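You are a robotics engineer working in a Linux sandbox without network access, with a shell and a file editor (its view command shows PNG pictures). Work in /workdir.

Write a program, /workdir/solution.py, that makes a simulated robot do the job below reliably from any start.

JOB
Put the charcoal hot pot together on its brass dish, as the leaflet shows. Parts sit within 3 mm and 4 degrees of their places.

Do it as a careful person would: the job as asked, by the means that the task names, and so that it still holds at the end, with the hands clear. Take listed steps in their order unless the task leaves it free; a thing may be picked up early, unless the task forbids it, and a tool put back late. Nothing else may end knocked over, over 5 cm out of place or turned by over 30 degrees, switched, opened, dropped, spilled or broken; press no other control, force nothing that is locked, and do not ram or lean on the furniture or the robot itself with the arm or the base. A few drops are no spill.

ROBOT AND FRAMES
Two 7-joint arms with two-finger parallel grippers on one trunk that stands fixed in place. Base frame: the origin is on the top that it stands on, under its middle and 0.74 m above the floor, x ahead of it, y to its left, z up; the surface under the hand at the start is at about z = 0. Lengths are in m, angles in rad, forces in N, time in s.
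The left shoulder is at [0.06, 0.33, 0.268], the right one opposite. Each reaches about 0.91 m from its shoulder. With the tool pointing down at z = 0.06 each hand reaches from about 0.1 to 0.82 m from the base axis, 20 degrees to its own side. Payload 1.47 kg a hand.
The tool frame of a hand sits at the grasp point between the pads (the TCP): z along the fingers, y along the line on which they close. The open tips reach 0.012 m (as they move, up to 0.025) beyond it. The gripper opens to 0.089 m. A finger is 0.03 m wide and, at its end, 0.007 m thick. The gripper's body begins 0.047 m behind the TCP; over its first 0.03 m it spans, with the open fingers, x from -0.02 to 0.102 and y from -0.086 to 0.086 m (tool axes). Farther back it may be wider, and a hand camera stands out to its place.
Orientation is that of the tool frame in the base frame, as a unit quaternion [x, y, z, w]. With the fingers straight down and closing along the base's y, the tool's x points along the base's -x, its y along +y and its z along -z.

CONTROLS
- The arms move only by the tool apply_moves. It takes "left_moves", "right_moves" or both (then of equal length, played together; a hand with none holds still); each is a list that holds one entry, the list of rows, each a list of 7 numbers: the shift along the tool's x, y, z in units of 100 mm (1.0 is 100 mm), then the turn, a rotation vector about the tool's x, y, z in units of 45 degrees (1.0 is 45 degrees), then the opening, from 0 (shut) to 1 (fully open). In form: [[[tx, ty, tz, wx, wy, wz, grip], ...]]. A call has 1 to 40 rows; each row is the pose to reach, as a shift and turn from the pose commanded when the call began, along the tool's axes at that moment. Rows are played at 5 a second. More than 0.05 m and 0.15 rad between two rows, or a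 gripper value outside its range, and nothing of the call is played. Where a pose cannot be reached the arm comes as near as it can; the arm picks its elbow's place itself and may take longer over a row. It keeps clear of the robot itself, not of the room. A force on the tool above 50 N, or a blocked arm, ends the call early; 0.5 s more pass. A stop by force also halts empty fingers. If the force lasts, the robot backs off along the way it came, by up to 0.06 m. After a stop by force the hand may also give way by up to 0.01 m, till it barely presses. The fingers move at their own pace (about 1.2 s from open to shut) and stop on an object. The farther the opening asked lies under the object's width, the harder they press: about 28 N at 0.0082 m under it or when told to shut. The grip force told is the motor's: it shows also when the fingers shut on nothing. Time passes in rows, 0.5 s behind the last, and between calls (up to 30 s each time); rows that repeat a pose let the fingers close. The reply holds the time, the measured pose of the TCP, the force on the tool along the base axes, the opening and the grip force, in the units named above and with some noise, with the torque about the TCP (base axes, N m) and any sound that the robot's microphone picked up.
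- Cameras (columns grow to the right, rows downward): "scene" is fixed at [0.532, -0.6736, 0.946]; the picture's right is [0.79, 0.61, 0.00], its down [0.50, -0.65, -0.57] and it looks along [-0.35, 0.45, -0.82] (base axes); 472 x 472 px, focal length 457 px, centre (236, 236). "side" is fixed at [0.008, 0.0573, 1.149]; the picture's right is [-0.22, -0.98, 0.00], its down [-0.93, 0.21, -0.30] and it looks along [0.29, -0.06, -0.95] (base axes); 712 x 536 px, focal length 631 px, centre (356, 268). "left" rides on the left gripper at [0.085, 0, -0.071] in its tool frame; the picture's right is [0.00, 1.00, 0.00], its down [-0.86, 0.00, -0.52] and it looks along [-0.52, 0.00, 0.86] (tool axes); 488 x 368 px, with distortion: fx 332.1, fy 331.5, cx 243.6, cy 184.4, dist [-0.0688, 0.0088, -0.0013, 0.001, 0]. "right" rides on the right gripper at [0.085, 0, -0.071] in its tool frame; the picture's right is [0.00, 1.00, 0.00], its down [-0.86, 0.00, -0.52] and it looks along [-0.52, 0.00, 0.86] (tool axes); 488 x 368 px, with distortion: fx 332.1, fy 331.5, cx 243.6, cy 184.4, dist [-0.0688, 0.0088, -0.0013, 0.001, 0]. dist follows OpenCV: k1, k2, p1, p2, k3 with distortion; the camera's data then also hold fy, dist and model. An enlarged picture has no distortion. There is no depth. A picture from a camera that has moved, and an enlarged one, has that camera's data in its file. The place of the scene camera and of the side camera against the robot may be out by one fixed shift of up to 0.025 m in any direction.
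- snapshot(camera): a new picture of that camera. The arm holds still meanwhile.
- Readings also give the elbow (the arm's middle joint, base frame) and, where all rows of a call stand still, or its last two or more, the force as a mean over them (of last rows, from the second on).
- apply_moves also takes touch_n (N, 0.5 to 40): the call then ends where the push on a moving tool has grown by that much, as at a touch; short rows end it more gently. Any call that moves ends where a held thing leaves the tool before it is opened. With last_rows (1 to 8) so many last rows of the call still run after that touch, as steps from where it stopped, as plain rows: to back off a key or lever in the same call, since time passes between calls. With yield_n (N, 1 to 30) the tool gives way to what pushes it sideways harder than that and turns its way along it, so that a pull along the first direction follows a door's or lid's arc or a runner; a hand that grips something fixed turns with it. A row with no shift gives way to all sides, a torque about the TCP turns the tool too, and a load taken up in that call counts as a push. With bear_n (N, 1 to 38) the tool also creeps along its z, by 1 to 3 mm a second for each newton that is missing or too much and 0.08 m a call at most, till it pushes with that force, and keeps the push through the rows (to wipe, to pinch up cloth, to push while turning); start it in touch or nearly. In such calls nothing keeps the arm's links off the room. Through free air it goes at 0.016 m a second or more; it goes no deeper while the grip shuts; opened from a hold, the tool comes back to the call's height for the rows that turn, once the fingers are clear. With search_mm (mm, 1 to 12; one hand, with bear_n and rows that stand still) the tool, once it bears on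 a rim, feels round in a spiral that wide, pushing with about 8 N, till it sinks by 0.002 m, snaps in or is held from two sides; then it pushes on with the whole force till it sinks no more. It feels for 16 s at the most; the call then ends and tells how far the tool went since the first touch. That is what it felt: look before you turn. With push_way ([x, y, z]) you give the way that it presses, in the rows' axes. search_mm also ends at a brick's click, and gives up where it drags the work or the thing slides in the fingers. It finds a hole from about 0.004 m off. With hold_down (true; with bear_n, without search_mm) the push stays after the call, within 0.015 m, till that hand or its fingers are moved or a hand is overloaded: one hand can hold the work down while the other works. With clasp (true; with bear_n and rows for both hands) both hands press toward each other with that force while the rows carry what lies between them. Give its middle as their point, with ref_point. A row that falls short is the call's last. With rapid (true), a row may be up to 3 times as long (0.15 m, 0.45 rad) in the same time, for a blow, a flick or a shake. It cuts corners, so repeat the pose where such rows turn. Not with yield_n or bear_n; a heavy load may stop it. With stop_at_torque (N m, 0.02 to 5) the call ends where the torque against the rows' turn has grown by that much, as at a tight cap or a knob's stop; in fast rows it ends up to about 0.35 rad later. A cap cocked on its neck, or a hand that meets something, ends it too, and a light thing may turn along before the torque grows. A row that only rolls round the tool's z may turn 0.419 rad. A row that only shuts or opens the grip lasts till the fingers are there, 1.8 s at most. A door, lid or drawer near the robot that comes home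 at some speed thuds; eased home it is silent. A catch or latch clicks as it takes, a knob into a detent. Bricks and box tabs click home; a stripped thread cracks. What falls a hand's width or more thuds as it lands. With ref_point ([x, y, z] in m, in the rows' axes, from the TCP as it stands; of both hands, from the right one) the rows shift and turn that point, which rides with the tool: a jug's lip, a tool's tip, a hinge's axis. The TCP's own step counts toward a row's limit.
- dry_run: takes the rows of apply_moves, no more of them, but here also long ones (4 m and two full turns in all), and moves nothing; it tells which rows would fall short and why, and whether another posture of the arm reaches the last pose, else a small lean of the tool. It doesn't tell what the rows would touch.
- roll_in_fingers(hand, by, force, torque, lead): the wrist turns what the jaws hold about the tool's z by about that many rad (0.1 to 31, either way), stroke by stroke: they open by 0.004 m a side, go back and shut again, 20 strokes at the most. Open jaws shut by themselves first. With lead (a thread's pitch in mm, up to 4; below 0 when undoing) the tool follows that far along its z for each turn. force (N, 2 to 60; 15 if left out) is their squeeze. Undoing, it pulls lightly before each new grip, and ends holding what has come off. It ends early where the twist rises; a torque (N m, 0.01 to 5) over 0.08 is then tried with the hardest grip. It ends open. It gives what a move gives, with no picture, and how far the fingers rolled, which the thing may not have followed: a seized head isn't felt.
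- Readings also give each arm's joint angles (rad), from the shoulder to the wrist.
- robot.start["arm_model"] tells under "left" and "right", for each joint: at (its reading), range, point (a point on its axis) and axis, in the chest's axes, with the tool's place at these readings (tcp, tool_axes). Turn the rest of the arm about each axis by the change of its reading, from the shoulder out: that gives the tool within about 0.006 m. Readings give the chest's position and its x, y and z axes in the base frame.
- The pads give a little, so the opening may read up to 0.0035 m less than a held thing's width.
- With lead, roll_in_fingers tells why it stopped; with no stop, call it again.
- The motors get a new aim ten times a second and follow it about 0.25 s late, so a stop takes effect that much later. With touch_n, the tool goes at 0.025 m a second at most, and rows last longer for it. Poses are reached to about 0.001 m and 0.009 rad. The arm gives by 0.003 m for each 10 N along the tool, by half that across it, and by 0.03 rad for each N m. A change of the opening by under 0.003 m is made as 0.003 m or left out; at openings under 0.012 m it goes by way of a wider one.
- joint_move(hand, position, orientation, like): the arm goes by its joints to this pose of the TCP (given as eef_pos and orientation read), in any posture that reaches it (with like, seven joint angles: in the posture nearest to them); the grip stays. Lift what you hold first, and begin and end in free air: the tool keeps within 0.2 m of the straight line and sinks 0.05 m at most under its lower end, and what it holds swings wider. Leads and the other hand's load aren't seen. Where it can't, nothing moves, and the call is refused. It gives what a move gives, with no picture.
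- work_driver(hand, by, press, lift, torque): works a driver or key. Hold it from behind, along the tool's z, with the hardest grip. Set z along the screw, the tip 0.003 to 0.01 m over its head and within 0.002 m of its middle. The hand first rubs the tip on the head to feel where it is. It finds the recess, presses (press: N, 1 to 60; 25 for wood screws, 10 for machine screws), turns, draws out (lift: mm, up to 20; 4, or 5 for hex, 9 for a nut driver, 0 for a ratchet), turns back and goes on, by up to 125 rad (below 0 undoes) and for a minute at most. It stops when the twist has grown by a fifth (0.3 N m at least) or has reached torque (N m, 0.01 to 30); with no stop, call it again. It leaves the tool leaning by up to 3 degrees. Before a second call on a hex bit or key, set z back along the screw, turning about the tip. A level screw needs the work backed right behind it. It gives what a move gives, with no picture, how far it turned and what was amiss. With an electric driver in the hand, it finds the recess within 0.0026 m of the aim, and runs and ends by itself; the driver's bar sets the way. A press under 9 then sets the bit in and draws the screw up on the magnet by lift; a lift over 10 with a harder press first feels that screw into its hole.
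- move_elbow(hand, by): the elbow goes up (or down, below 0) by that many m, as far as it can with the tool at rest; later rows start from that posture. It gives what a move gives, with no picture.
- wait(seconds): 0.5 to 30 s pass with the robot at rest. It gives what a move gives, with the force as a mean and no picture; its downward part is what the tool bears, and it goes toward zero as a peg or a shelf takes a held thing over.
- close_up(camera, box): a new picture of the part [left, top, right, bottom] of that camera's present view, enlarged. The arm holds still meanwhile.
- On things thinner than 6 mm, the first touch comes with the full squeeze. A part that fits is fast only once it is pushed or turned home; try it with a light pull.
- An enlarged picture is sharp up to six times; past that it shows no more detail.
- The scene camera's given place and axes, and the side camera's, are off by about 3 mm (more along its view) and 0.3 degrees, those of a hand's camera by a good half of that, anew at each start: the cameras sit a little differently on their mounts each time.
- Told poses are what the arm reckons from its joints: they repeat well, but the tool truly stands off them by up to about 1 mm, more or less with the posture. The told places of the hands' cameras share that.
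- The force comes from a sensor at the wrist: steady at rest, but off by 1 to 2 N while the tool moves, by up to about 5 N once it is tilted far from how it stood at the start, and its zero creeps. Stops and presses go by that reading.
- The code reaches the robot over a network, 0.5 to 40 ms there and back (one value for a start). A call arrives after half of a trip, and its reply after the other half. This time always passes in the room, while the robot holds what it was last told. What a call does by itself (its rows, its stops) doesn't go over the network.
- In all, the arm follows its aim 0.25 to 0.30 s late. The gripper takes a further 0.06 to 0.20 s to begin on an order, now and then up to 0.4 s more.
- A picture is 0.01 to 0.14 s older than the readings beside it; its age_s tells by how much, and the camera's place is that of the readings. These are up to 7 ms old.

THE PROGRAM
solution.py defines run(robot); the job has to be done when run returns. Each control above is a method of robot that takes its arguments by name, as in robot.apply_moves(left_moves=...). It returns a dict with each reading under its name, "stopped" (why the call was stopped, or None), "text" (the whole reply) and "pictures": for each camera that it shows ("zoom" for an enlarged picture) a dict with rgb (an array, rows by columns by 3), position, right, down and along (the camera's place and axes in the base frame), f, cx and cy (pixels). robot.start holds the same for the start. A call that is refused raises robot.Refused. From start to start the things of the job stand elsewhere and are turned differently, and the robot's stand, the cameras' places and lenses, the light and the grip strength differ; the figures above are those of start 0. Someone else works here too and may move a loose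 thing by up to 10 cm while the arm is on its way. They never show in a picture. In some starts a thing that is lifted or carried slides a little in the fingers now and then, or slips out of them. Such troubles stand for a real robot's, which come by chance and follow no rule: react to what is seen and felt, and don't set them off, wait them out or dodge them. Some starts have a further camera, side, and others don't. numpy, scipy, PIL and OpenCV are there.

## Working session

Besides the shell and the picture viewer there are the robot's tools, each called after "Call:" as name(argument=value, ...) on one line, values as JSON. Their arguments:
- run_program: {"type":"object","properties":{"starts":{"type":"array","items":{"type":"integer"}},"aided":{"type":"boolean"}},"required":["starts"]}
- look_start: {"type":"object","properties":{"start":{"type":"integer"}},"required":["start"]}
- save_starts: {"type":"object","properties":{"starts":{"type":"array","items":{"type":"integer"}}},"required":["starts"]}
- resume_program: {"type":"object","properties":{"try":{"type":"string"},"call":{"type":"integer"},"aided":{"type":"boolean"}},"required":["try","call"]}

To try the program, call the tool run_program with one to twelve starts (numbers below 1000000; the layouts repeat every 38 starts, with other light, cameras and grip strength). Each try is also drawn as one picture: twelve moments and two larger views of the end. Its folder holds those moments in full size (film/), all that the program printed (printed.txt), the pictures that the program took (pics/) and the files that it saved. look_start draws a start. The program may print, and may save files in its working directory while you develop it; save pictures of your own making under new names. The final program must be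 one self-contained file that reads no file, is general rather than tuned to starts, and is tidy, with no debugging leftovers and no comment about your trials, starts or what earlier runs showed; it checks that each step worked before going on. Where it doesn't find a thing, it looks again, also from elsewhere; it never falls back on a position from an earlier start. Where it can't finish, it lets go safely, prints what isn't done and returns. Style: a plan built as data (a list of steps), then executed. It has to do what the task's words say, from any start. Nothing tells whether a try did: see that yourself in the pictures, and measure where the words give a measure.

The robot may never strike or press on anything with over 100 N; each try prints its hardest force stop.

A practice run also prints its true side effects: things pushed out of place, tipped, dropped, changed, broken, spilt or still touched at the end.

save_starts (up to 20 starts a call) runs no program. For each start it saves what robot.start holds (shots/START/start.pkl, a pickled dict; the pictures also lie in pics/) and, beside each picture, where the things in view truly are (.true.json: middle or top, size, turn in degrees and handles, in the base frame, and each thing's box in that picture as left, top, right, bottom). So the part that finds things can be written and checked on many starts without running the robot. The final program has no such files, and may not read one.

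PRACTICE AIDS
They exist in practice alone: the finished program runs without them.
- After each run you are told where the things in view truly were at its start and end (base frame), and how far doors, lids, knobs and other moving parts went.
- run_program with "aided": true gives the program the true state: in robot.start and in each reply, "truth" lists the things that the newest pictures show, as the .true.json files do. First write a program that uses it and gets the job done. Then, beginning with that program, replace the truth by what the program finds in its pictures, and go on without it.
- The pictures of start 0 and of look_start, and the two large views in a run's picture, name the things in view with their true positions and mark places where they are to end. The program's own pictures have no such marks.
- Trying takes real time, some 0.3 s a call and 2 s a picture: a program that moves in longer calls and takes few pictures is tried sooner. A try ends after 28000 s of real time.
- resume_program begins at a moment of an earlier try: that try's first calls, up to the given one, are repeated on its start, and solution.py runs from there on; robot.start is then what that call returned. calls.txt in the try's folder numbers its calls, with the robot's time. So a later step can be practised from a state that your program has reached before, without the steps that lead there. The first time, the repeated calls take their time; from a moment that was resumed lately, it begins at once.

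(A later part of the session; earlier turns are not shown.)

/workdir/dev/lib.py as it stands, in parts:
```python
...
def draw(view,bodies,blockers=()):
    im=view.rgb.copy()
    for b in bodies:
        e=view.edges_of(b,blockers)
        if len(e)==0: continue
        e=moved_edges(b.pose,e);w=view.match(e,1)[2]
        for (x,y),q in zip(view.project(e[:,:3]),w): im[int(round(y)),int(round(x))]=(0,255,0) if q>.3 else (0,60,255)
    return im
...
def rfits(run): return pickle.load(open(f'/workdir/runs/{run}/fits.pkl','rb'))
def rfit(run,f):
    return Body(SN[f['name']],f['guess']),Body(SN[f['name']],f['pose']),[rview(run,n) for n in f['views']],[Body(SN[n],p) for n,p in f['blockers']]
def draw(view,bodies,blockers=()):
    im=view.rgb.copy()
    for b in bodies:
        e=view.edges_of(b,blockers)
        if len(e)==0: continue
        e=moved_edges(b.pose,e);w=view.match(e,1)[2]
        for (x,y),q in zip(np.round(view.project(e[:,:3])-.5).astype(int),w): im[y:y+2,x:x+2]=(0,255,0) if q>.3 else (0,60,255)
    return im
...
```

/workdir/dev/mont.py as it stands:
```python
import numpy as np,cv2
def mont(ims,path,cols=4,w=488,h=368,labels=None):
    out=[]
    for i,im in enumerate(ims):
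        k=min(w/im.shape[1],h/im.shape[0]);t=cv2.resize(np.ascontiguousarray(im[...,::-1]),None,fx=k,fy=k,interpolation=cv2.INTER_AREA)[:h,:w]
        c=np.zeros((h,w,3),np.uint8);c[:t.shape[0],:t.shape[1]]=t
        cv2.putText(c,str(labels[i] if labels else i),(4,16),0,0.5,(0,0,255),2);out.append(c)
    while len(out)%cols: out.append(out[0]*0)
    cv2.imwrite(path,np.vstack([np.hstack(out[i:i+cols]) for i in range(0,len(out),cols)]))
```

Call:
run_program(starts=[1,4,9,10,12,15,16,17], aided=true)

```text
start 1: the program ran to its end; ended at 1689 s after 878 calls; force stops 0; side effects: none; picture: runs/020_start1/film.png
truly, at the start (base frame, m): brass dish middle [0.362, 0.119, 0.01], turned -64.0 degrees; ash pan middle [0.212, 0.341, 0.023], turned -39.0 degrees; brass fire stand middle [0.199, 0.538, 0.041], turned 82.0 degrees; iron grate middle [0.191, -0.135, 0.025], turned -162.0 degrees; charcoal briquette middle [0.357, 0.317, 0.03], turned -145.0 degrees; copper hot pot middle [0.475, 0.53, 0.07], turned -57.0 degrees; broth divider middle [0.236, -0.305, 0.033], turned 15.0 degrees; copper ring lid middle [0.47, -0.294, 0.031], turned -162.0 degrees; chimney pipe middle [0.488, 0.302, 0.036], turned 129.0 degrees; damper cap middle [0.315, -0.049, 0.027], turned 2.0 degrees; white board middle [0.358, 0.457, 0.005], turned -89.0 degrees; hot pot leaflet middle [0.647, 0.114, 0.133], turned -90.0 degrees; cream board middle [0.339, -0.206, 0.005], turned -82.0 degrees; bamboo tray middle [0.528, 0.8, 0.011], turned -90.0 degrees
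truly, at the end (base frame, m): brass dish middle [0.362, 0.119, 0.01], turned -64.0 degrees; ash pan middle [0.363, 0.12, 0.018], turned -69.0 degrees; brass fire stand middle [0.362, 0.119, 0.036], turned 50.0 degrees; charcoal briquette middle [0.362, 0.119, 0.071], turned 170.0 degrees; copper hot pot middle [0.363, 0.119, 0.117], turned -129.0 degrees; broth divider middle [0.348, 0.13, 0.094], turned 51.0 degrees; copper ring lid middle [0.363, 0.119, 0.141], turned 51.0 degrees; chimney pipe middle [0.722, 0.358, 0.026], turned 176.0 degrees; damper cap middle [0.315, -0.049, 0.027], turned 2.0 degrees; white board middle [0.358, 0.457, 0.005], turned -89.0 degrees; cream board middle [0.339, -0.206, 0.005], turned -82.0 degrees; bamboo tray middle [0.528, 0.8, 0.011], turned -90.0 degrees
fit the iron grate: TEST DROP iron grate at [-0.026 -0.04   0.088]
fit the chimney pipe: TEST DROP chimney pipe at [0.034 0.05  0.199]
fit the chimney pipe: the chimney pipe is nowhere to be seen
fit the chimney pipe: the chimney pipe has moved
fit the chimney pipe: the chimney pipe has moved
fit the chimney pipe: the chimney pipe is nowhere to be seen
fit the chimney pipe: neither hand has a way to take the chimney pipe as it lies
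fit the chimney pipe: neither hand has a way to take the chimney pipe as it lies
fit the chimney pipe: neither hand has a way to take the chimney pipe as it lies
Not done: fit the chimney pipe; fit the damper cap; take the hands clear
robot 1689s real 1439s cpu 259s pics 225

start 4: the program ran to its end; ended at 974 s after 538 calls; force stops 0; side effects: none; picture: runs/020_start4/film.png
truly, at the start (base frame, m): brass dish middle [0.393, -0.195, 0.01], turned -14.0 degrees; ash pan middle [0.22, -0.016, 0.023], turned -45.0 degrees; brass fire stand middle [0.137, 0.133, 0.038], turned -113.0 degrees; iron grate middle [0.191, -0.418, 0.025], turned 87.0 degrees; charcoal briquette middle [0.341, -0.006, 0.03], turned 17.0 degrees; copper hot pot middle [0.43, 0.235, 0.07], turned 79.0 degrees; broth divider middle [0.253, -0.597, 0.033], turned -107.0 degrees; copper ring lid middle [0.478, -0.553, 0.032], turned -30.0 degrees; chimney pipe middle [0.461, 0.049, 0.036], turned -69.0 degrees; damper cap middle [0.319, -0.37, 0.027], turned -168.0 degrees; hot pot leaflet middle [0.637, -0.181, 0.133], turned -87.0 degrees; cream board middle [0.346, -0.492, 0.005], turned -92.0 degrees; white board middle [0.324, 0.148, 0.005], turned -81.0 degrees
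truly, at the end (base frame, m): brass dish middle [0.393, -0.195, 0.01], turned -14.0 degrees; ash pan middle [0.394, -0.196, 0.018], turned -46.0 degrees; brass fire stand middle [0.395, -0.194, 0.036], turned -81.0 degrees; charcoal briquette middle [0.394, -0.195, 0.071], turned 38.0 degrees; copper hot pot middle [0.394, -0.195, 0.117], turned 99.0 degrees; broth divider middle [0.413, -0.193, 0.094], turned -82.0 degrees; copper ring lid middle [0.394, -0.196, 0.141], turned -81.0 degrees; chimney pipe middle [0.395, -0.194, 0.191], turned 39.0 degrees; damper cap middle [0.396, -0.194, 0.227], turned -72.0 degrees; white board middle [0.324, 0.148, 0.005], turned -81.0 degrees; cream board middle [0.346, -0.492, 0.005], turned -92.0 degrees; bamboo tray middle [0.528, 0.5, 0.011], turned -90.0 degrees
fit the iron grate: TEST DROP iron grate at [-0.046 -0.051  0.089]
fit the chimney pipe: TEST DROP chimney pipe at [0.017 0.061 0.2  ]
fit the damper cap: TEST DROP damper cap at [-0.04  -0.096  0.189]
The hot pot is put together.
robot 974s real 917s cpu 151s pics 149

start 9: the program ran to its end; ended at 1267 s after 676 calls; force stops 0; side effects: none; picture: runs/020_start9/film.png
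truly, at the start (base frame, m): brass dish middle [0.362, -0.166, 0.01], turned -177.0 degrees; ash pan middle [0.142, -0.019, 0.013], turned 57.0 degrees; brass fire stand middle [0.208, 0.211, 0.041], turned 12.0 degrees; iron grate middle [0.192, -0.395, 0.024], turned -47.0 degrees; charcoal briquette middle [0.361, 0.009, 0.03], turned 0.0 degrees; copper hot pot middle [0.398, 0.244, 0.07], turned 96.0 degrees; broth divider middle [0.206, -0.586, 0.029], turned -82.0 degrees; copper ring lid middle [0.492, -0.644, 0.029], turned -176.0 degrees; chimney pipe middle [0.433, 0.006, 0.036], turned -92.0 degrees; damper cap middle [0.366, -0.369, 0.027], turned 85.0 degrees; white board middle [0.353, 0.124, 0.005], turned -92.0 degrees; hot pot leaflet middle [0.649, -0.156, 0.133], turned -90.0 degrees; cream board middle [0.362, -0.518, 0.005], turned -88.0 degrees
truly, at the end (base frame, m): brass dish middle [0.362, -0.167, 0.01], turned -177.0 degrees; ash pan middle [0.362, -0.166, 0.018], turned 36.0 degrees; brass fire stand middle [0.363, -0.167, 0.036], turned -48.0 degrees; iron grate middle [0.362, -0.168, 0.06], turned 42.0 degrees; charcoal briquette middle [0.362, -0.168, 0.071], turned -48.0 degrees; copper hot pot middle [0.363, -0.167, 0.117], turned -49.0 degrees; broth divider middle [0.345, -0.162, 0.094], turned 72.0 degrees; copper ring lid middle [0.363, -0.167, 0.141], turned -49.0 degrees; chimney pipe middle [0.363, -0.167, 0.191], turned 9.0 degrees; damper cap middle [0.364, -0.167, 0.227], turned -173.0 degrees; cream board middle [0.362, -0.518, 0.005], turned -88.0 degrees; white board middle [0.352, 0.124, 0.005], turned -92.0 degrees; bamboo tray middle [0.528, 0.5, 0.011], turned -90.0 degrees
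fit the ash pan: the ash pan has moved
fit the iron grate: TEST DROP iron grate at [-0.041 -0.053  0.09 ]
fit the chimney pipe: TEST DROP chimney pipe at [0.028 0.07  0.199]
fit the chimney pipe: neither hand has a way to take the chimney pipe as it lies
fit the chimney pipe: neither hand has a way to take the chimney pipe as it lies
fit the damper cap: TEST DROP damper cap at [ 0.001 -0.101  0.19 ]
The hot pot is put together.
robot 1267s real 1122s cpu 166s pics 175

start 10: the program ran to its end; ended at 1492 s after 789 calls; force stops 0; side effects: none; picture: runs/020_start10/film.png
truly, at the start (base frame, m): brass dish middle [0.312, -0.206, 0.01], turned -114.0 degrees; ash pan middle [0.152, -0.015, 0.013], turned -147.0 degrees; brass fire stand middle [0.224, 0.156, 0.041], turned 92.0 degrees; iron grate middle [0.219, -0.423, 0.025], turned -83.0 degrees; charcoal briquette middle [0.303, 0.029, 0.03], turned 139.0 degrees; copper hot pot middle [0.448, 0.236, 0.07], turned 91.0 degrees; broth divider middle [0.161, -0.585, 0.029], turned -130.0 degrees; copper ring lid middle [0.472, -0.595, 0.031], turned 133.0 degrees; chimney pipe middle [0.467, -0.009, 0.036], turned -34.0 degrees; damper cap middle [0.418, -0.378, 0.027], turned 3.0 degrees; hot pot leaflet middle [0.646, -0.165, 0.133], turned -90.0 degrees; cream board middle [0.335, -0.51, 0.005], turned -83.0 degrees; white board middle [0.36, 0.142, 0.005], turned -91.0 degrees
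truly, at the end (base frame, m): brass dish middle [0.312, -0.206, 0.01], turned -114.0 degrees; ash pan middle [0.312, -0.206, 0.018], turned -146.0 degrees; brass fire stand middle [0.314, -0.206, 0.036], turned 64.0 degrees; iron grate middle [0.313, -0.206, 0.06], turned -26.0 degrees; charcoal briquette middle [0.314, -0.206, 0.071], turned 65.0 degrees; copper hot pot middle [0.315, -0.205, 0.117], turned 68.0 degrees; broth divider middle [0.331, -0.195, 0.094], turned -54.0 degrees; copper ring lid middle [0.313, -0.206, 0.141], turned 66.0 degrees; chimney pipe middle [0.533, -0.043, 0.027], turned 19.0 degrees; damper cap middle [0.418, -0.378, 0.027], turned 3.0 degrees; white board middle [0.36, 0.142, 0.005], turned -91.0 degrees; cream board middle [0.335, -0.51, 0.005], turned -83.0 degrees; bamboo tray middle [0.528, 0.5, 0.011], turned -90.0 degrees
fit the iron grate: TEST DROP iron grate at [-0.031 -0.075  0.089]
fit the charcoal briquette: the fingers met something on their way to the charcoal briquette
fit the chimney pipe: TEST DROP chimney pipe at [0.038 0.049 0.198]
fit the chimney pipe: neither hand has a way to take the chimney pipe as it lies
fit the chimney pipe: neither hand has a way to take the chimney pipe as it lies
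fit the chimney pipe: neither hand has a way to take the chimney pipe as it lies
fit the chimney pipe: neither hand has a way to take the chimney pipe as it lies
fit the chimney pipe: neither hand has a way to take the chimney pipe as it lies
fit the chimney pipe: neither hand has a way to take the chimney pipe as it lies
fit the chimney pipe: neither hand has a way to take the chimney pipe as it lies
Not done: fit the chimney pipe; fit the damper cap; take the hands clear
robot 1492s real 1275s cpu 208s pics 201

start 12: the program ran to its end; ended at 1180 s after 637 calls; force stops 0; side effects: none; picture: runs/020_start12/film.png
truly, at the start (base frame, m): brass dish middle [0.321, -0.151, 0.01], turned 69.0 degrees; ash pan middle [0.154, 0.017, 0.013], turned 103.0 degrees; brass fire stand middle [0.199, 0.207, 0.041], turned -173.0 degrees; iron grate middle [0.194, -0.349, 0.024], turned -34.0 degrees; charcoal briquette middle [0.366, 0.059, 0.03], turned -69.0 degrees; copper hot pot middle [0.43, 0.244, 0.07], turned -17.0 degrees; broth divider middle [0.232, -0.605, 0.031], turned 78.0 degrees; copper ring lid middle [0.502, -0.572, 0.031], turned 52.0 degrees; chimney pipe middle [0.438, 0.05, 0.036], turned -87.0 degrees; damper cap middle [0.354, -0.336, 0.027], turned 147.0 degrees; white board middle [0.348, 0.161, 0.005], turned -87.0 degrees; cream board middle [0.363, -0.48, 0.005], turned -90.0 degrees; hot pot leaflet middle [0.646, -0.176, 0.133], turned -89.0 degrees
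truly, at the end (base frame, m): brass dish middle [0.321, -0.151, 0.01], turned 69.0 degrees; ash pan middle [0.321, -0.15, 0.018], turned 101.0 degrees; brass fire stand middle [0.321, -0.151, 0.036], turned -144.0 degrees; iron grate middle [0.321, -0.15, 0.06], turned -24.0 degrees; charcoal briquette middle [0.322, -0.151, 0.071], turned -84.0 degrees; copper hot pot middle [0.321, -0.15, 0.117], turned -143.0 degrees; broth divider middle [0.332, -0.164, 0.094], turned -144.0 degrees; copper ring lid middle [0.322, -0.15, 0.141], turned 37.0 degrees; chimney pipe middle [0.321, -0.151, 0.191], turned 32.0 degrees; damper cap middle [0.321, -0.151, 0.227], turned -85.0 degrees; cream board middle [0.363, -0.48, 0.005], turned -90.0 degrees; white board middle [0.348, 0.161, 0.005], turned -87.0 degrees; bamboo tray middle [0.528, 0.5, 0.011], turned -90.0 degrees
fit the iron grate: the iron grate has moved
fit the iron grate: TEST DROP iron grate at [-0.044 -0.047  0.091]
fit the chimney pipe: TEST DROP chimney pipe at [0.031 0.054 0.198]
fit the chimney pipe: neither hand has a way to take the chimney pipe as it lies
fit the damper cap: TEST DROP damper cap at [ 0.016 -0.093  0.184]
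The hot pot is put together.
robot 1180s real 1073s cpu 173s pics 174

start 15: the program ran to its end; ended at 2564 s after 1396 calls; force stops 0; side effects: none; picture: runs/020_start15/film.png
truly, at the start (base frame, m): brass dish middle [0.381, -0.075, 0.01], turned -90.0 degrees; ash pan middle [0.217, 0.115, 0.023], turned -61.0 degrees; brass fire stand middle [0.216, 0.242, 0.041], turned -88.0 degrees; iron grate middle [0.189, -0.257, 0.023], turned -31.0 degrees; charcoal briquette middle [0.392, 0.102, 0.03], turned -136.0 degrees; copper hot pot middle [0.439, 0.328, 0.07], turned 100.0 degrees; broth divider middle [0.194, -0.521, 0.026], turned 141.0 degrees; copper ring lid middle [0.412, -0.512, 0.032], turned 14.0 degrees; chimney pipe middle [0.488, 0.11, 0.036], turned 61.0 degrees; damper cap middle [0.447, -0.23, 0.027], turned -165.0 degrees; white board middle [0.36, 0.252, 0.005], turned -89.0 degrees; hot pot leaflet middle [0.638, -0.07, 0.133], turned -90.0 degrees; cream board middle [0.363, -0.38, 0.005], turned -90.0 degrees
truly, at the end (base frame, m): brass dish middle [0.381, -0.075, 0.01], turned -90.0 degrees; ash pan middle [0.38, -0.075, 0.018], turned -63.0 degrees; brass fire stand middle [0.381, -0.075, 0.036], turned -177.0 degrees; iron grate middle [0.382, -0.075, 0.06], turned 3.0 degrees; charcoal briquette middle [0.382, -0.076, 0.071], turned -117.0 degrees; copper hot pot middle [0.38, -0.076, 0.117], turned 3.0 degrees; broth divider middle [0.396, -0.065, 0.094], turned -57.0 degrees; copper ring lid middle [0.38, -0.076, 0.141], turned -176.0 degrees; chimney pipe middle [0.72, 0.337, 0.026], turned -163.0 degrees; damper cap middle [0.447, -0.23, 0.027], turned -165.0 degrees; white board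 middle [0.36, 0.252, 0.005], turned -89.0 degrees; cream board middle [0.363, -0.38, 0.005], turned -90.0 degrees; bamboo tray middle [0.528, 0.6, 0.011], turned -90.0 degrees
fit the iron grate: TEST DROP iron grate at [-0.049 -0.047  0.09 ]
fit the chimney pipe: TEST DROP chimney pipe at [0.04  0.068 0.199]
fit the chimney pipe: the chimney pipe is nowhere to be seen
fit the chimney pipe: the chimney pipe is nowhere to be seen
fit the chimney pipe: the chimney pipe is nowhere to be seen
fit the chimney pipe: the chimney pipe is nowhere to be seen
fit the chimney pipe: the chimney pipe is nowhere to be seen
fit the chimney pipe: the chimney pipe is nowhere to be seen
fit the chimney pipe: the chimney pipe is nowhere to be seen
Not done: fit the chimney pipe; fit the damper cap; take the hands clear
robot 2564s real 2217s cpu 437s pics 389

start 16: the program ran to its end; ended at 1067 s after 587 calls; force stops 0; side effects: none; picture: runs/020_start16/film.png
truly, at the start (base frame, m): brass dish middle [0.337, -0.084, 0.01], turned -170.0 degrees; ash pan middle [0.16, 0.167, 0.013], turned -119.0 degrees; brass fire stand middle [0.229, 0.315, 0.041], turned 50.0 degrees; iron grate middle [0.231, -0.365, 0.025], turned 80.0 degrees; charcoal briquette middle [0.34, 0.134, 0.03], turned -91.0 degrees; copper hot pot middle [0.434, 0.331, 0.07], turned -113.0 degrees; broth divider middle [0.217, -0.524, 0.029], turned -95.0 degrees; copper ring lid middle [0.511, -0.474, 0.032], turned -61.0 degrees; chimney pipe middle [0.44, 0.138, 0.036], turned -91.0 degrees; damper cap middle [0.483, -0.27, 0.027], turned 33.0 degrees; hot pot leaflet middle [0.637, -0.028, 0.133], turned -89.0 degrees; cream board middle [0.36, -0.41, 0.005], turned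 -89.0 degrees; white board middle [0.357, 0.254, 0.005], turned -91.0 degrees
truly, at the end (base frame, m): brass dish middle [0.337, -0.084, 0.01], turned -170.0 degrees; ash pan middle [0.337, -0.085, 0.018], turned -119.0 degrees; brass fire stand middle [0.336, -0.084, 0.036], turned -71.0 degrees; iron grate middle [0.336, -0.084, 0.06], turned 139.0 degrees; charcoal briquette middle [0.337, -0.084, 0.071], turned -71.0 degrees; copper hot pot middle [0.335, -0.084, 0.117], turned -70.0 degrees; broth divider middle [0.352, -0.078, 0.094], turned -71.0 degrees; copper ring lid middle [0.335, -0.085, 0.141], turned 110.0 degrees; chimney pipe middle [0.335, -0.084, 0.191], turned 83.0 degrees; damper cap middle [0.335, -0.084, 0.227], turned 96.0 degrees; white board middle [0.357, 0.254, 0.005], turned -91.0 degrees; cream board middle [0.36, -0.41, 0.005], turned -89.0 degrees; bamboo tray middle [0.528, 0.6, 0.011], turned -90.0 degrees
fit the iron grate: TEST DROP iron grate at [-0.025 -0.065  0.09 ]
fit the broth divider: the right hand was stopped in row 4 (right hand): the held thing left the tool; the commanded pose is now the measured one
fit the ring lid: the right hand was stopped in row 14 (right hand): the held thing left the tool; the commanded pose is now the measured one
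fit the chimney pipe: TEST DROP chimney pipe at [0.035 0.074 0.199]
fit the damper cap: TEST DROP damper cap at [ 0.068 -0.084  0.183]
The hot pot is put together.
robot 1067s real 966s cpu 156s pics 160

start 17: the program ran to its end; ended at 1603 s after 857 calls; force stops 0; side effects: none; picture: runs/020_start17/film.png
truly, at the start (base frame, m): brass dish middle [0.343, -0.062, 0.01], turned -79.0 degrees; ash pan middle [0.125, 0.15, 0.019], turned -64.0 degrees; brass fire stand middle [0.22, 0.36, 0.041], turned 81.0 degrees; iron grate middle [0.281, -0.242, 0.025], turned 168.0 degrees; charcoal briquette middle [0.322, 0.107, 0.03], turned 94.0 degrees; copper hot pot middle [0.496, 0.277, 0.07], turned -172.0 degrees; broth divider middle [0.202, -0.455, 0.029], turned -57.0 degrees; copper ring lid middle [0.507, -0.443, 0.032], turned -134.0 degrees; chimney pipe middle [0.397, 0.128, 0.036], turned -101.0 degrees; damper cap middle [0.415, -0.267, 0.027], turned -21.0 degrees; white board middle [0.335, 0.257, 0.005], turned -101.0 degrees; hot pot leaflet middle [0.64, -0.06, 0.133], turned -90.0 degrees; cream board middle [0.363, -0.38, 0.005], turned -90.0 degrees
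truly, at the end (base frame, m): brass dish middle [0.343, -0.062, 0.01], turned -79.0 degrees; ash pan middle [0.343, -0.062, 0.018], turned -63.0 degrees; brass fire stand middle [0.343, -0.063, 0.036], turned -69.0 degrees; iron grate middle [0.342, -0.063, 0.06], turned 172.0 degrees; charcoal briquette middle [0.343, -0.063, 0.071], turned 52.0 degrees; copper hot pot middle [0.341, -0.064, 0.117], turned -68.0 degrees; broth divider middle [0.327, -0.054, 0.094], turned 51.0 degrees; copper ring lid middle [0.342, -0.065, 0.141], turned -68.0 degrees; chimney pipe middle [0.341, -0.064, 0.191], turned -122.0 degrees; damper cap middle [0.341, -0.065, 0.227], turned 21.0 degrees; cream board middle [0.363, -0.38, 0.005], turned -90.0 degrees; white board middle [0.335, 0.257, 0.005], turned -101.0 degrees; bamboo tray middle [0.528, 0.6, 0.011], turned -90.0 degrees
fit the iron grate: TEST DROP iron grate at [-0.021 -0.061  0.089]
fit the chimney pipe: TEST DROP chimney pipe at [0.02  0.071 0.199]
fit the chimney pipe: neither hand has a way to take the chimney pipe as it lies
fit the chimney pipe: the left hand fell short
fit the chimney pipe: the ring lid has left its seat
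fit the chimney pipe: neither hand has a way to take the chimney pipe as it lies
fit the damper cap: TEST DROP damper cap at [ 0.03  -0.084  0.198]
The hot pot is put together.
robot 1603s real 1456s cpu 259s pics 226
```

```bash
cd /workdir/runs && for r in 020_start10 020_start17 020_start4; do echo == $r; grep -E "TRUE|PRINT|SHORT|STOP" $r/log.txt | sed 's/dish.*stand/stand/; s/grate.*pot/pot/; s/divider[^ ]* [^ ]* [^ ]*//; s/, [0-9]*\]y/]y/g; s/t0//g' | tail -n +6 | cut -c8-170 | uniq -f1| head -16; done; grep -E "located chim" 020_start10/log.txt 020_start1/log.txt | cut -c1-150 | sed -n '2p;$p'; cd ../dev; python - <<'EOF'
from lib import *
ims=[]
for run in('020_start10','020_start1'):
    F=[f for f in rfits(run) if f['name']=='chimney pipe' and f['q']>.45][-1]
    g,b,vs,bl=rfit(run,F);ims+=[draw(v,[b],bl) for v in vs]
ims+=[cv2.resize(cv2.imread(sorted(glob.glob(f'/workdir/runs/{r}/film/*'))[-3])[...,::-1],(488,368)) for r in('020_start15','020_start1')]
mont(ims,'/tmp/a.png',3)
EOF
```

```text
== 020_start10
c138  TRUE stand[0, 1]y63
c175 PRINT fit the iron grate: TEST DROP iron grate at [-0.031 -0.075  0.089]
c232  TRUE stand[0, 1]y63 grate[0, 0]y-26
c245 PRINT fit the charcoal briquette: the fingers met something on their way to the charcoal briquette
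c313  TRUE stand[0, 1]y63 grate[0, 0]y-26 briquette[1, 0]y64
c347  TRUE stand[0, 1]y63 pot[1, -1]y64
c387  TRUE stand[0, 1]y63 pot[1, -1]y64 
c423  TRUE stand[2, 0]y64 pot[3, 1]y68  lid[1, 0]y65
c441 PRINT fit the chimney pipe: TEST DROP chimney pipe at [0.038 0.049 0.198]
c517 PRINT fit the chimney pipe: neither hand has a way to take the chimney pipe as it lies
c789  TRUE stand[2, 0]y64 pot[3, 1]y68  lid[1, 0]y66
c789 PRINT Not done: fit the chimney pipe; fit the damper cap; take the hands clear
== 020_start17
c140  TRUE stand[0, -1]y-69
c177 PRINT fit the iron grate: TEST DROP iron grate at [-0.021 -0.061  0.089]
c228  TRUE stand[0, -1]y-69 grate[-1, -1]y173
c257  TRUE stand[0, -1]y-69 grate[-1, -1]y173 briquette[0, -1]y52
c291  TRUE stand[0, -1]y-69 pot[0, -1]y-68
c329  TRUE stand[0, -1]y-69 pot[0, -1]y-68 
c363  TRUE stand[0, -1]y-69 pot[0, -1]y-68  lid[0, -2]y-69
c381 PRINT fit the chimney pipe: TEST DROP chimney pipe at [0.02  0.071 0.199]
c446 PRINT fit the chimney pipe: neither hand has a way to take the chimney pipe as it lies
c494    SHORT [[0.3299, 0.2461, 0.07, 0.958, -0.984, -1.812, 3.021, -3.07, 0.206, 0.972]]
c494 PRINT fit the chimney pipe: the left hand fell short
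c525 PRINT fit the chimney pipe: the ring lid has left its seat
c647 PRINT fit the chimney pipe: neither hand has a way to take the chimney pipe as it lies
c781  TRUE stand[0, -1]y-69 pot[-2, -2]y-68  lid[-1, -3]y-68 pipe[-2, -2]y-122
c801 PRINT fit the damper cap: TEST DROP damper cap at [ 0.03  -0.084  0.198]
c853  TRUE stand[0, -1]y-69 pot[-2, -2]y-68  lid[-1, -3]y-68 pipe[-2, -2]y-122 cap[-2, -3]y21
== 020_start4
c150  TRUE stand[1, 0]y-82
c187 PRINT fit the iron grate: TEST DROP iron grate at [-0.046 -0.051  0.089]
c240  TRUE stand[2, 1]y-81 grate[2, 1]y-141
c269  TRUE stand[2, 1]y-81 grate[2, 1]y-141 briquette[1, 0]y38
c303  TRUE stand[2, 1]y-81 pot[2, 0]y98
c339  TRUE stand[2, 1]y-81 pot[2, 0]y98 
c374  TRUE stand[2, 1]y-81 pot[2, 0]y98  lid[2, 0]y-81
c392 PRINT fit the chimney pipe: TEST DROP chimney pipe at [0.017 0.061 0.2  ]
c456  TRUE stand[2, 1]y-81 pot[1, 0]y99  lid[1, -1]y-81 pipe[2, 1]y39
c476 PRINT fit the damper cap: TEST DROP damper cap at [-0.04  -0.096  0.189]
c534  TRUE stand[2, 1]y-81 pot[1, 0]y99  lid[1, -1]y-81 pipe[2, 1]y39 cap[3, 1]y-72
c538 PRINT The hot pot is put together.
020_start10/log.txt: 869.7 c486  located chimney pipe [527.9 -16.8  26.1] tilt 85.1 yaw -7.0 [532.5 -42.3  28.4]
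020_start1/log.txt:1663.7 c871  located chimney pipe [374.6 175.2   9. ] tilt 23.2 yaw -0.4 [384.5 178.1  32.9]
```

View /tmp/a.png

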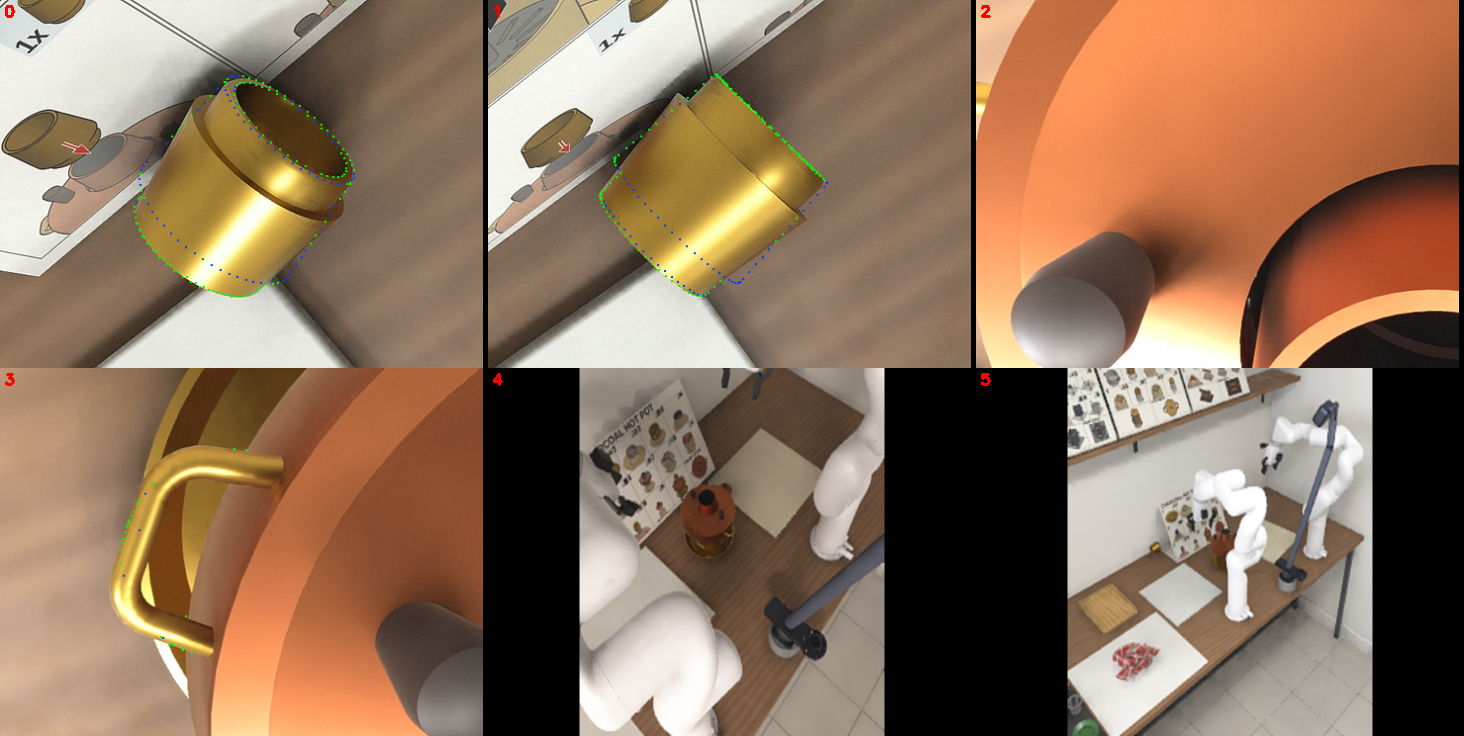

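```bash
cd /workdir/runs && sed -n '/STEP fit the ring/,/TRUE/p' 020_start10/log.txt | grep -v "fit#" | cut -c8-200; grep -E "^ ?(41[0-9]) " 020_start10/calls.txt | cut -c1-200; for r in 019_* 020_*; do echo $r $(sed -n '/STEP fit the ring/,/DONE/p' $r/log.txt | grep -E "feel" | tail -2 | head -1 | cut -c24-120) $(grep TRUE $r/log.txt | grep -o "pot[^ ]* [^ ]* [^ ]*" | sed -n 2,3p) $(grep TRUE $r/log.txt | grep -o "lid[^ ]* [^ ]* [^ ]*" | head -1); done
```

```text
c387 STEP fit the ring lid
c394  located ring lid [ 469.4 -594.1    9.9] tilt 6.7 yaw 133.2 [ 471.6 -595.1   31. ]
c395  grasp right pitch 0 [ 0.55 -0.6   0.06  1.35  0.05  0.11] [ 0.24  0.31  0.17 -0.77 -0.    0.  ] tilt 0
c396   grip right 0.032 0.0324
c400   feel None left [-0.5  0.6  0.2] F [0.4, 0.1, 0.3] None
c401   grip right 0 0.0176
c407   relate ring lid [ 1.5  0.4 69.6] tilt 0.2 yaw -0.9
c409   feel None left [-0.2 -0.9  0. ] F [0.2, -0.2, -1.9] None
c411   relate ring lid [-0.5  0.2 14.1] tilt 1.7 yaw 0.1
c414   relate ring lid [-0.3 -0.9 16.4] tilt 0.4 yaw -0.3
c416   feel None left [-0.2 -0.1  0. ] F [0.0, 0.1, -1.2] None
c417   grip right 0.0246 0.0248
c418   feel None left [ 0.1 -0.7  0.1] F [-0.2, 0.4, -0.1] None
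c423   relate ring lid [-1.5  1.  -0. ] tilt 0.1 yaw -1.4
c423  DONE ring lid site [ 314.5 -204.3    0. ] tilt 0.0 yaw 65.6
c423  TRUE dish[0, 0, 10]y-114t0 pan[0, 0, 18]y-146t0 stand[2, 0, 36]y64t0 grate[1, 0, 60]y-26t0 briquette[2, 0, 71]y65t0 pot[3, 1, 117]y68t0 divider[19, 11, 94]y-54t0 lid[1, 0, 141]y65t0
410 740.4 s close_up
411 740.5 s close_up
412 744.2 s apply_moves
413 744.2 s close_up
414 744.3 s close_up
415 748.0 s apply_moves
416 750.3 s apply_moves
417 751.9 s apply_moves
418 754.7 s apply_moves
419 754.8 s dry_run
019_start0 left [-0.1 0.5 -0.1] F [0.2, -0.5, -1.0] None pot[0, 0, 117]y-55t0 pot[0, 0, 117]y-56t0 lid[2, 1, 141]y123t0
019_start11 left [ 0.6 -0.3 -0.6] F [0.0, -0.4, -0.9] None pot[2, 0, 117]y-49t0 pot[2, 0, 117]y-49t0 lid[1, 0, 141]y131t0
019_start14 left [-0.3 0.1 -0.6] F [0.3, -0.3, -1.3] stopped in row 9 (right hand): the force on the tool c pot[1, 0, 117]y-178t0 pot[1, 0, 117]y-178t0 lid[2, 0, 141]y2t0
019_start18 left [ 0.3 0.2 -0.3] F [0.9, -0.6, -0.6] None pot[1, 1, 117]y-31t0 pot[1, 1, 117]y-31t0 lid[1, 0, 141]y149t0
019_start2 left [ 0.1 0.2 -0.6] F [-0.3, 0.1, -1.4] None pot[0, -1, 117]y54t0 pot[0, 0, 117]y53t0 lid[1, 0, 141]y-128t0
019_start20 left [-0.2 0. -0.3] F [0.4, 0.6, -0.5] None pot[1, 0, 117]y-173t0 pot[1, 0, 117]y-173t0 lid[1, 0, 141]y7t0
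019_start24 left [-0.7 0.4 -0.9] F [2.4, 0.7, 0.5] None pot[1, 0, 117]y-62t0 pot[2, 0, 117]y-62t0 lid[2, 0, 141]y117t0
019_start5 left [ 0.2 -0.1 -0.2] F [-0.6, -0.8, -0.3] None pot[0, 0, 117]y-175t0 pot[1, 1, 117]y-176t0 lid[0, 1, 141]y-175t0
019_start6 left [ 0. 0.7 -0.4] F [0.9, -0.7, -0.3] None pot[1, -1, 117]y-96t0 pot[1, -1, 117]y-95t0 lid[0, -2, 141]y-96t0
019_start8 left [-0.7 0.1 -0.5] F [-1.1, -0.3, 0.9] None pot[0, -1, 117]y-56t0 pot[0, -1, 117]y-56t0 lid[1, -1, 141]y124t0
020_start1 left [-0. 0.2 -1. ] F [-0.1, -0.9, 2.6] None pot[1, 0, 117]y-129t0 pot[1, 0, 117]y-129t0 lid[1, 0, 141]y51t0
020_start10 left [-0.2 -0.1 0. ] F [0.0, 0.1, -1.2] None pot[1, -1, 117]y64t0 pot[3, 1, 117]y68t0 lid[1, 0, 141]y65t0
020_start12 left [-1.2 0.1 -0.2] F [-0.1, -0.2, -1.5] None pot[0, 1, 117]y-144t0 pot[0, 1, 117]y-143t0 lid[1, 2, 141]y37t0
020_start15 left [-0.1 -0.1 -0.9] F [0.9, 1.2, 0.8] None pot[-1, -1, 117]y3t0 pot[-1, -1, 117]y3t0 lid[0, -1, 141]y-176t0
020_start16 left [ 0.1 0.2 -0.6] F [-0.2, -0.5, -0.2] None pot[-2, 0, 117]y-70t0 pot[-2, 0, 117]y-70t0 lid[-1, 0, 141]y110t0
020_start17 left [-0.4 0.3 -0.3] F [-0.6, -0.1, 1.0] None pot[0, -1, 117]y-68t0 pot[0, -1, 117]y-68t0 lid[0, -2, 141]y-69t0
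020_start4 left [-0. 0. -0.3] F [0.4, 0.0, -1.7] None pot[2, 0, 117]y98t0 pot[2, 0, 117]y98t0 lid[2, 0, 141]y-81t0
020_start9 left [-0.7 -0.7 -0.7] F [0.1, -1.1, 0.3] None pot[1, -1, 117]y-49t0 pot[1, -1, 117]y-49t0 lid[1, -1, 141]y-49t0
```

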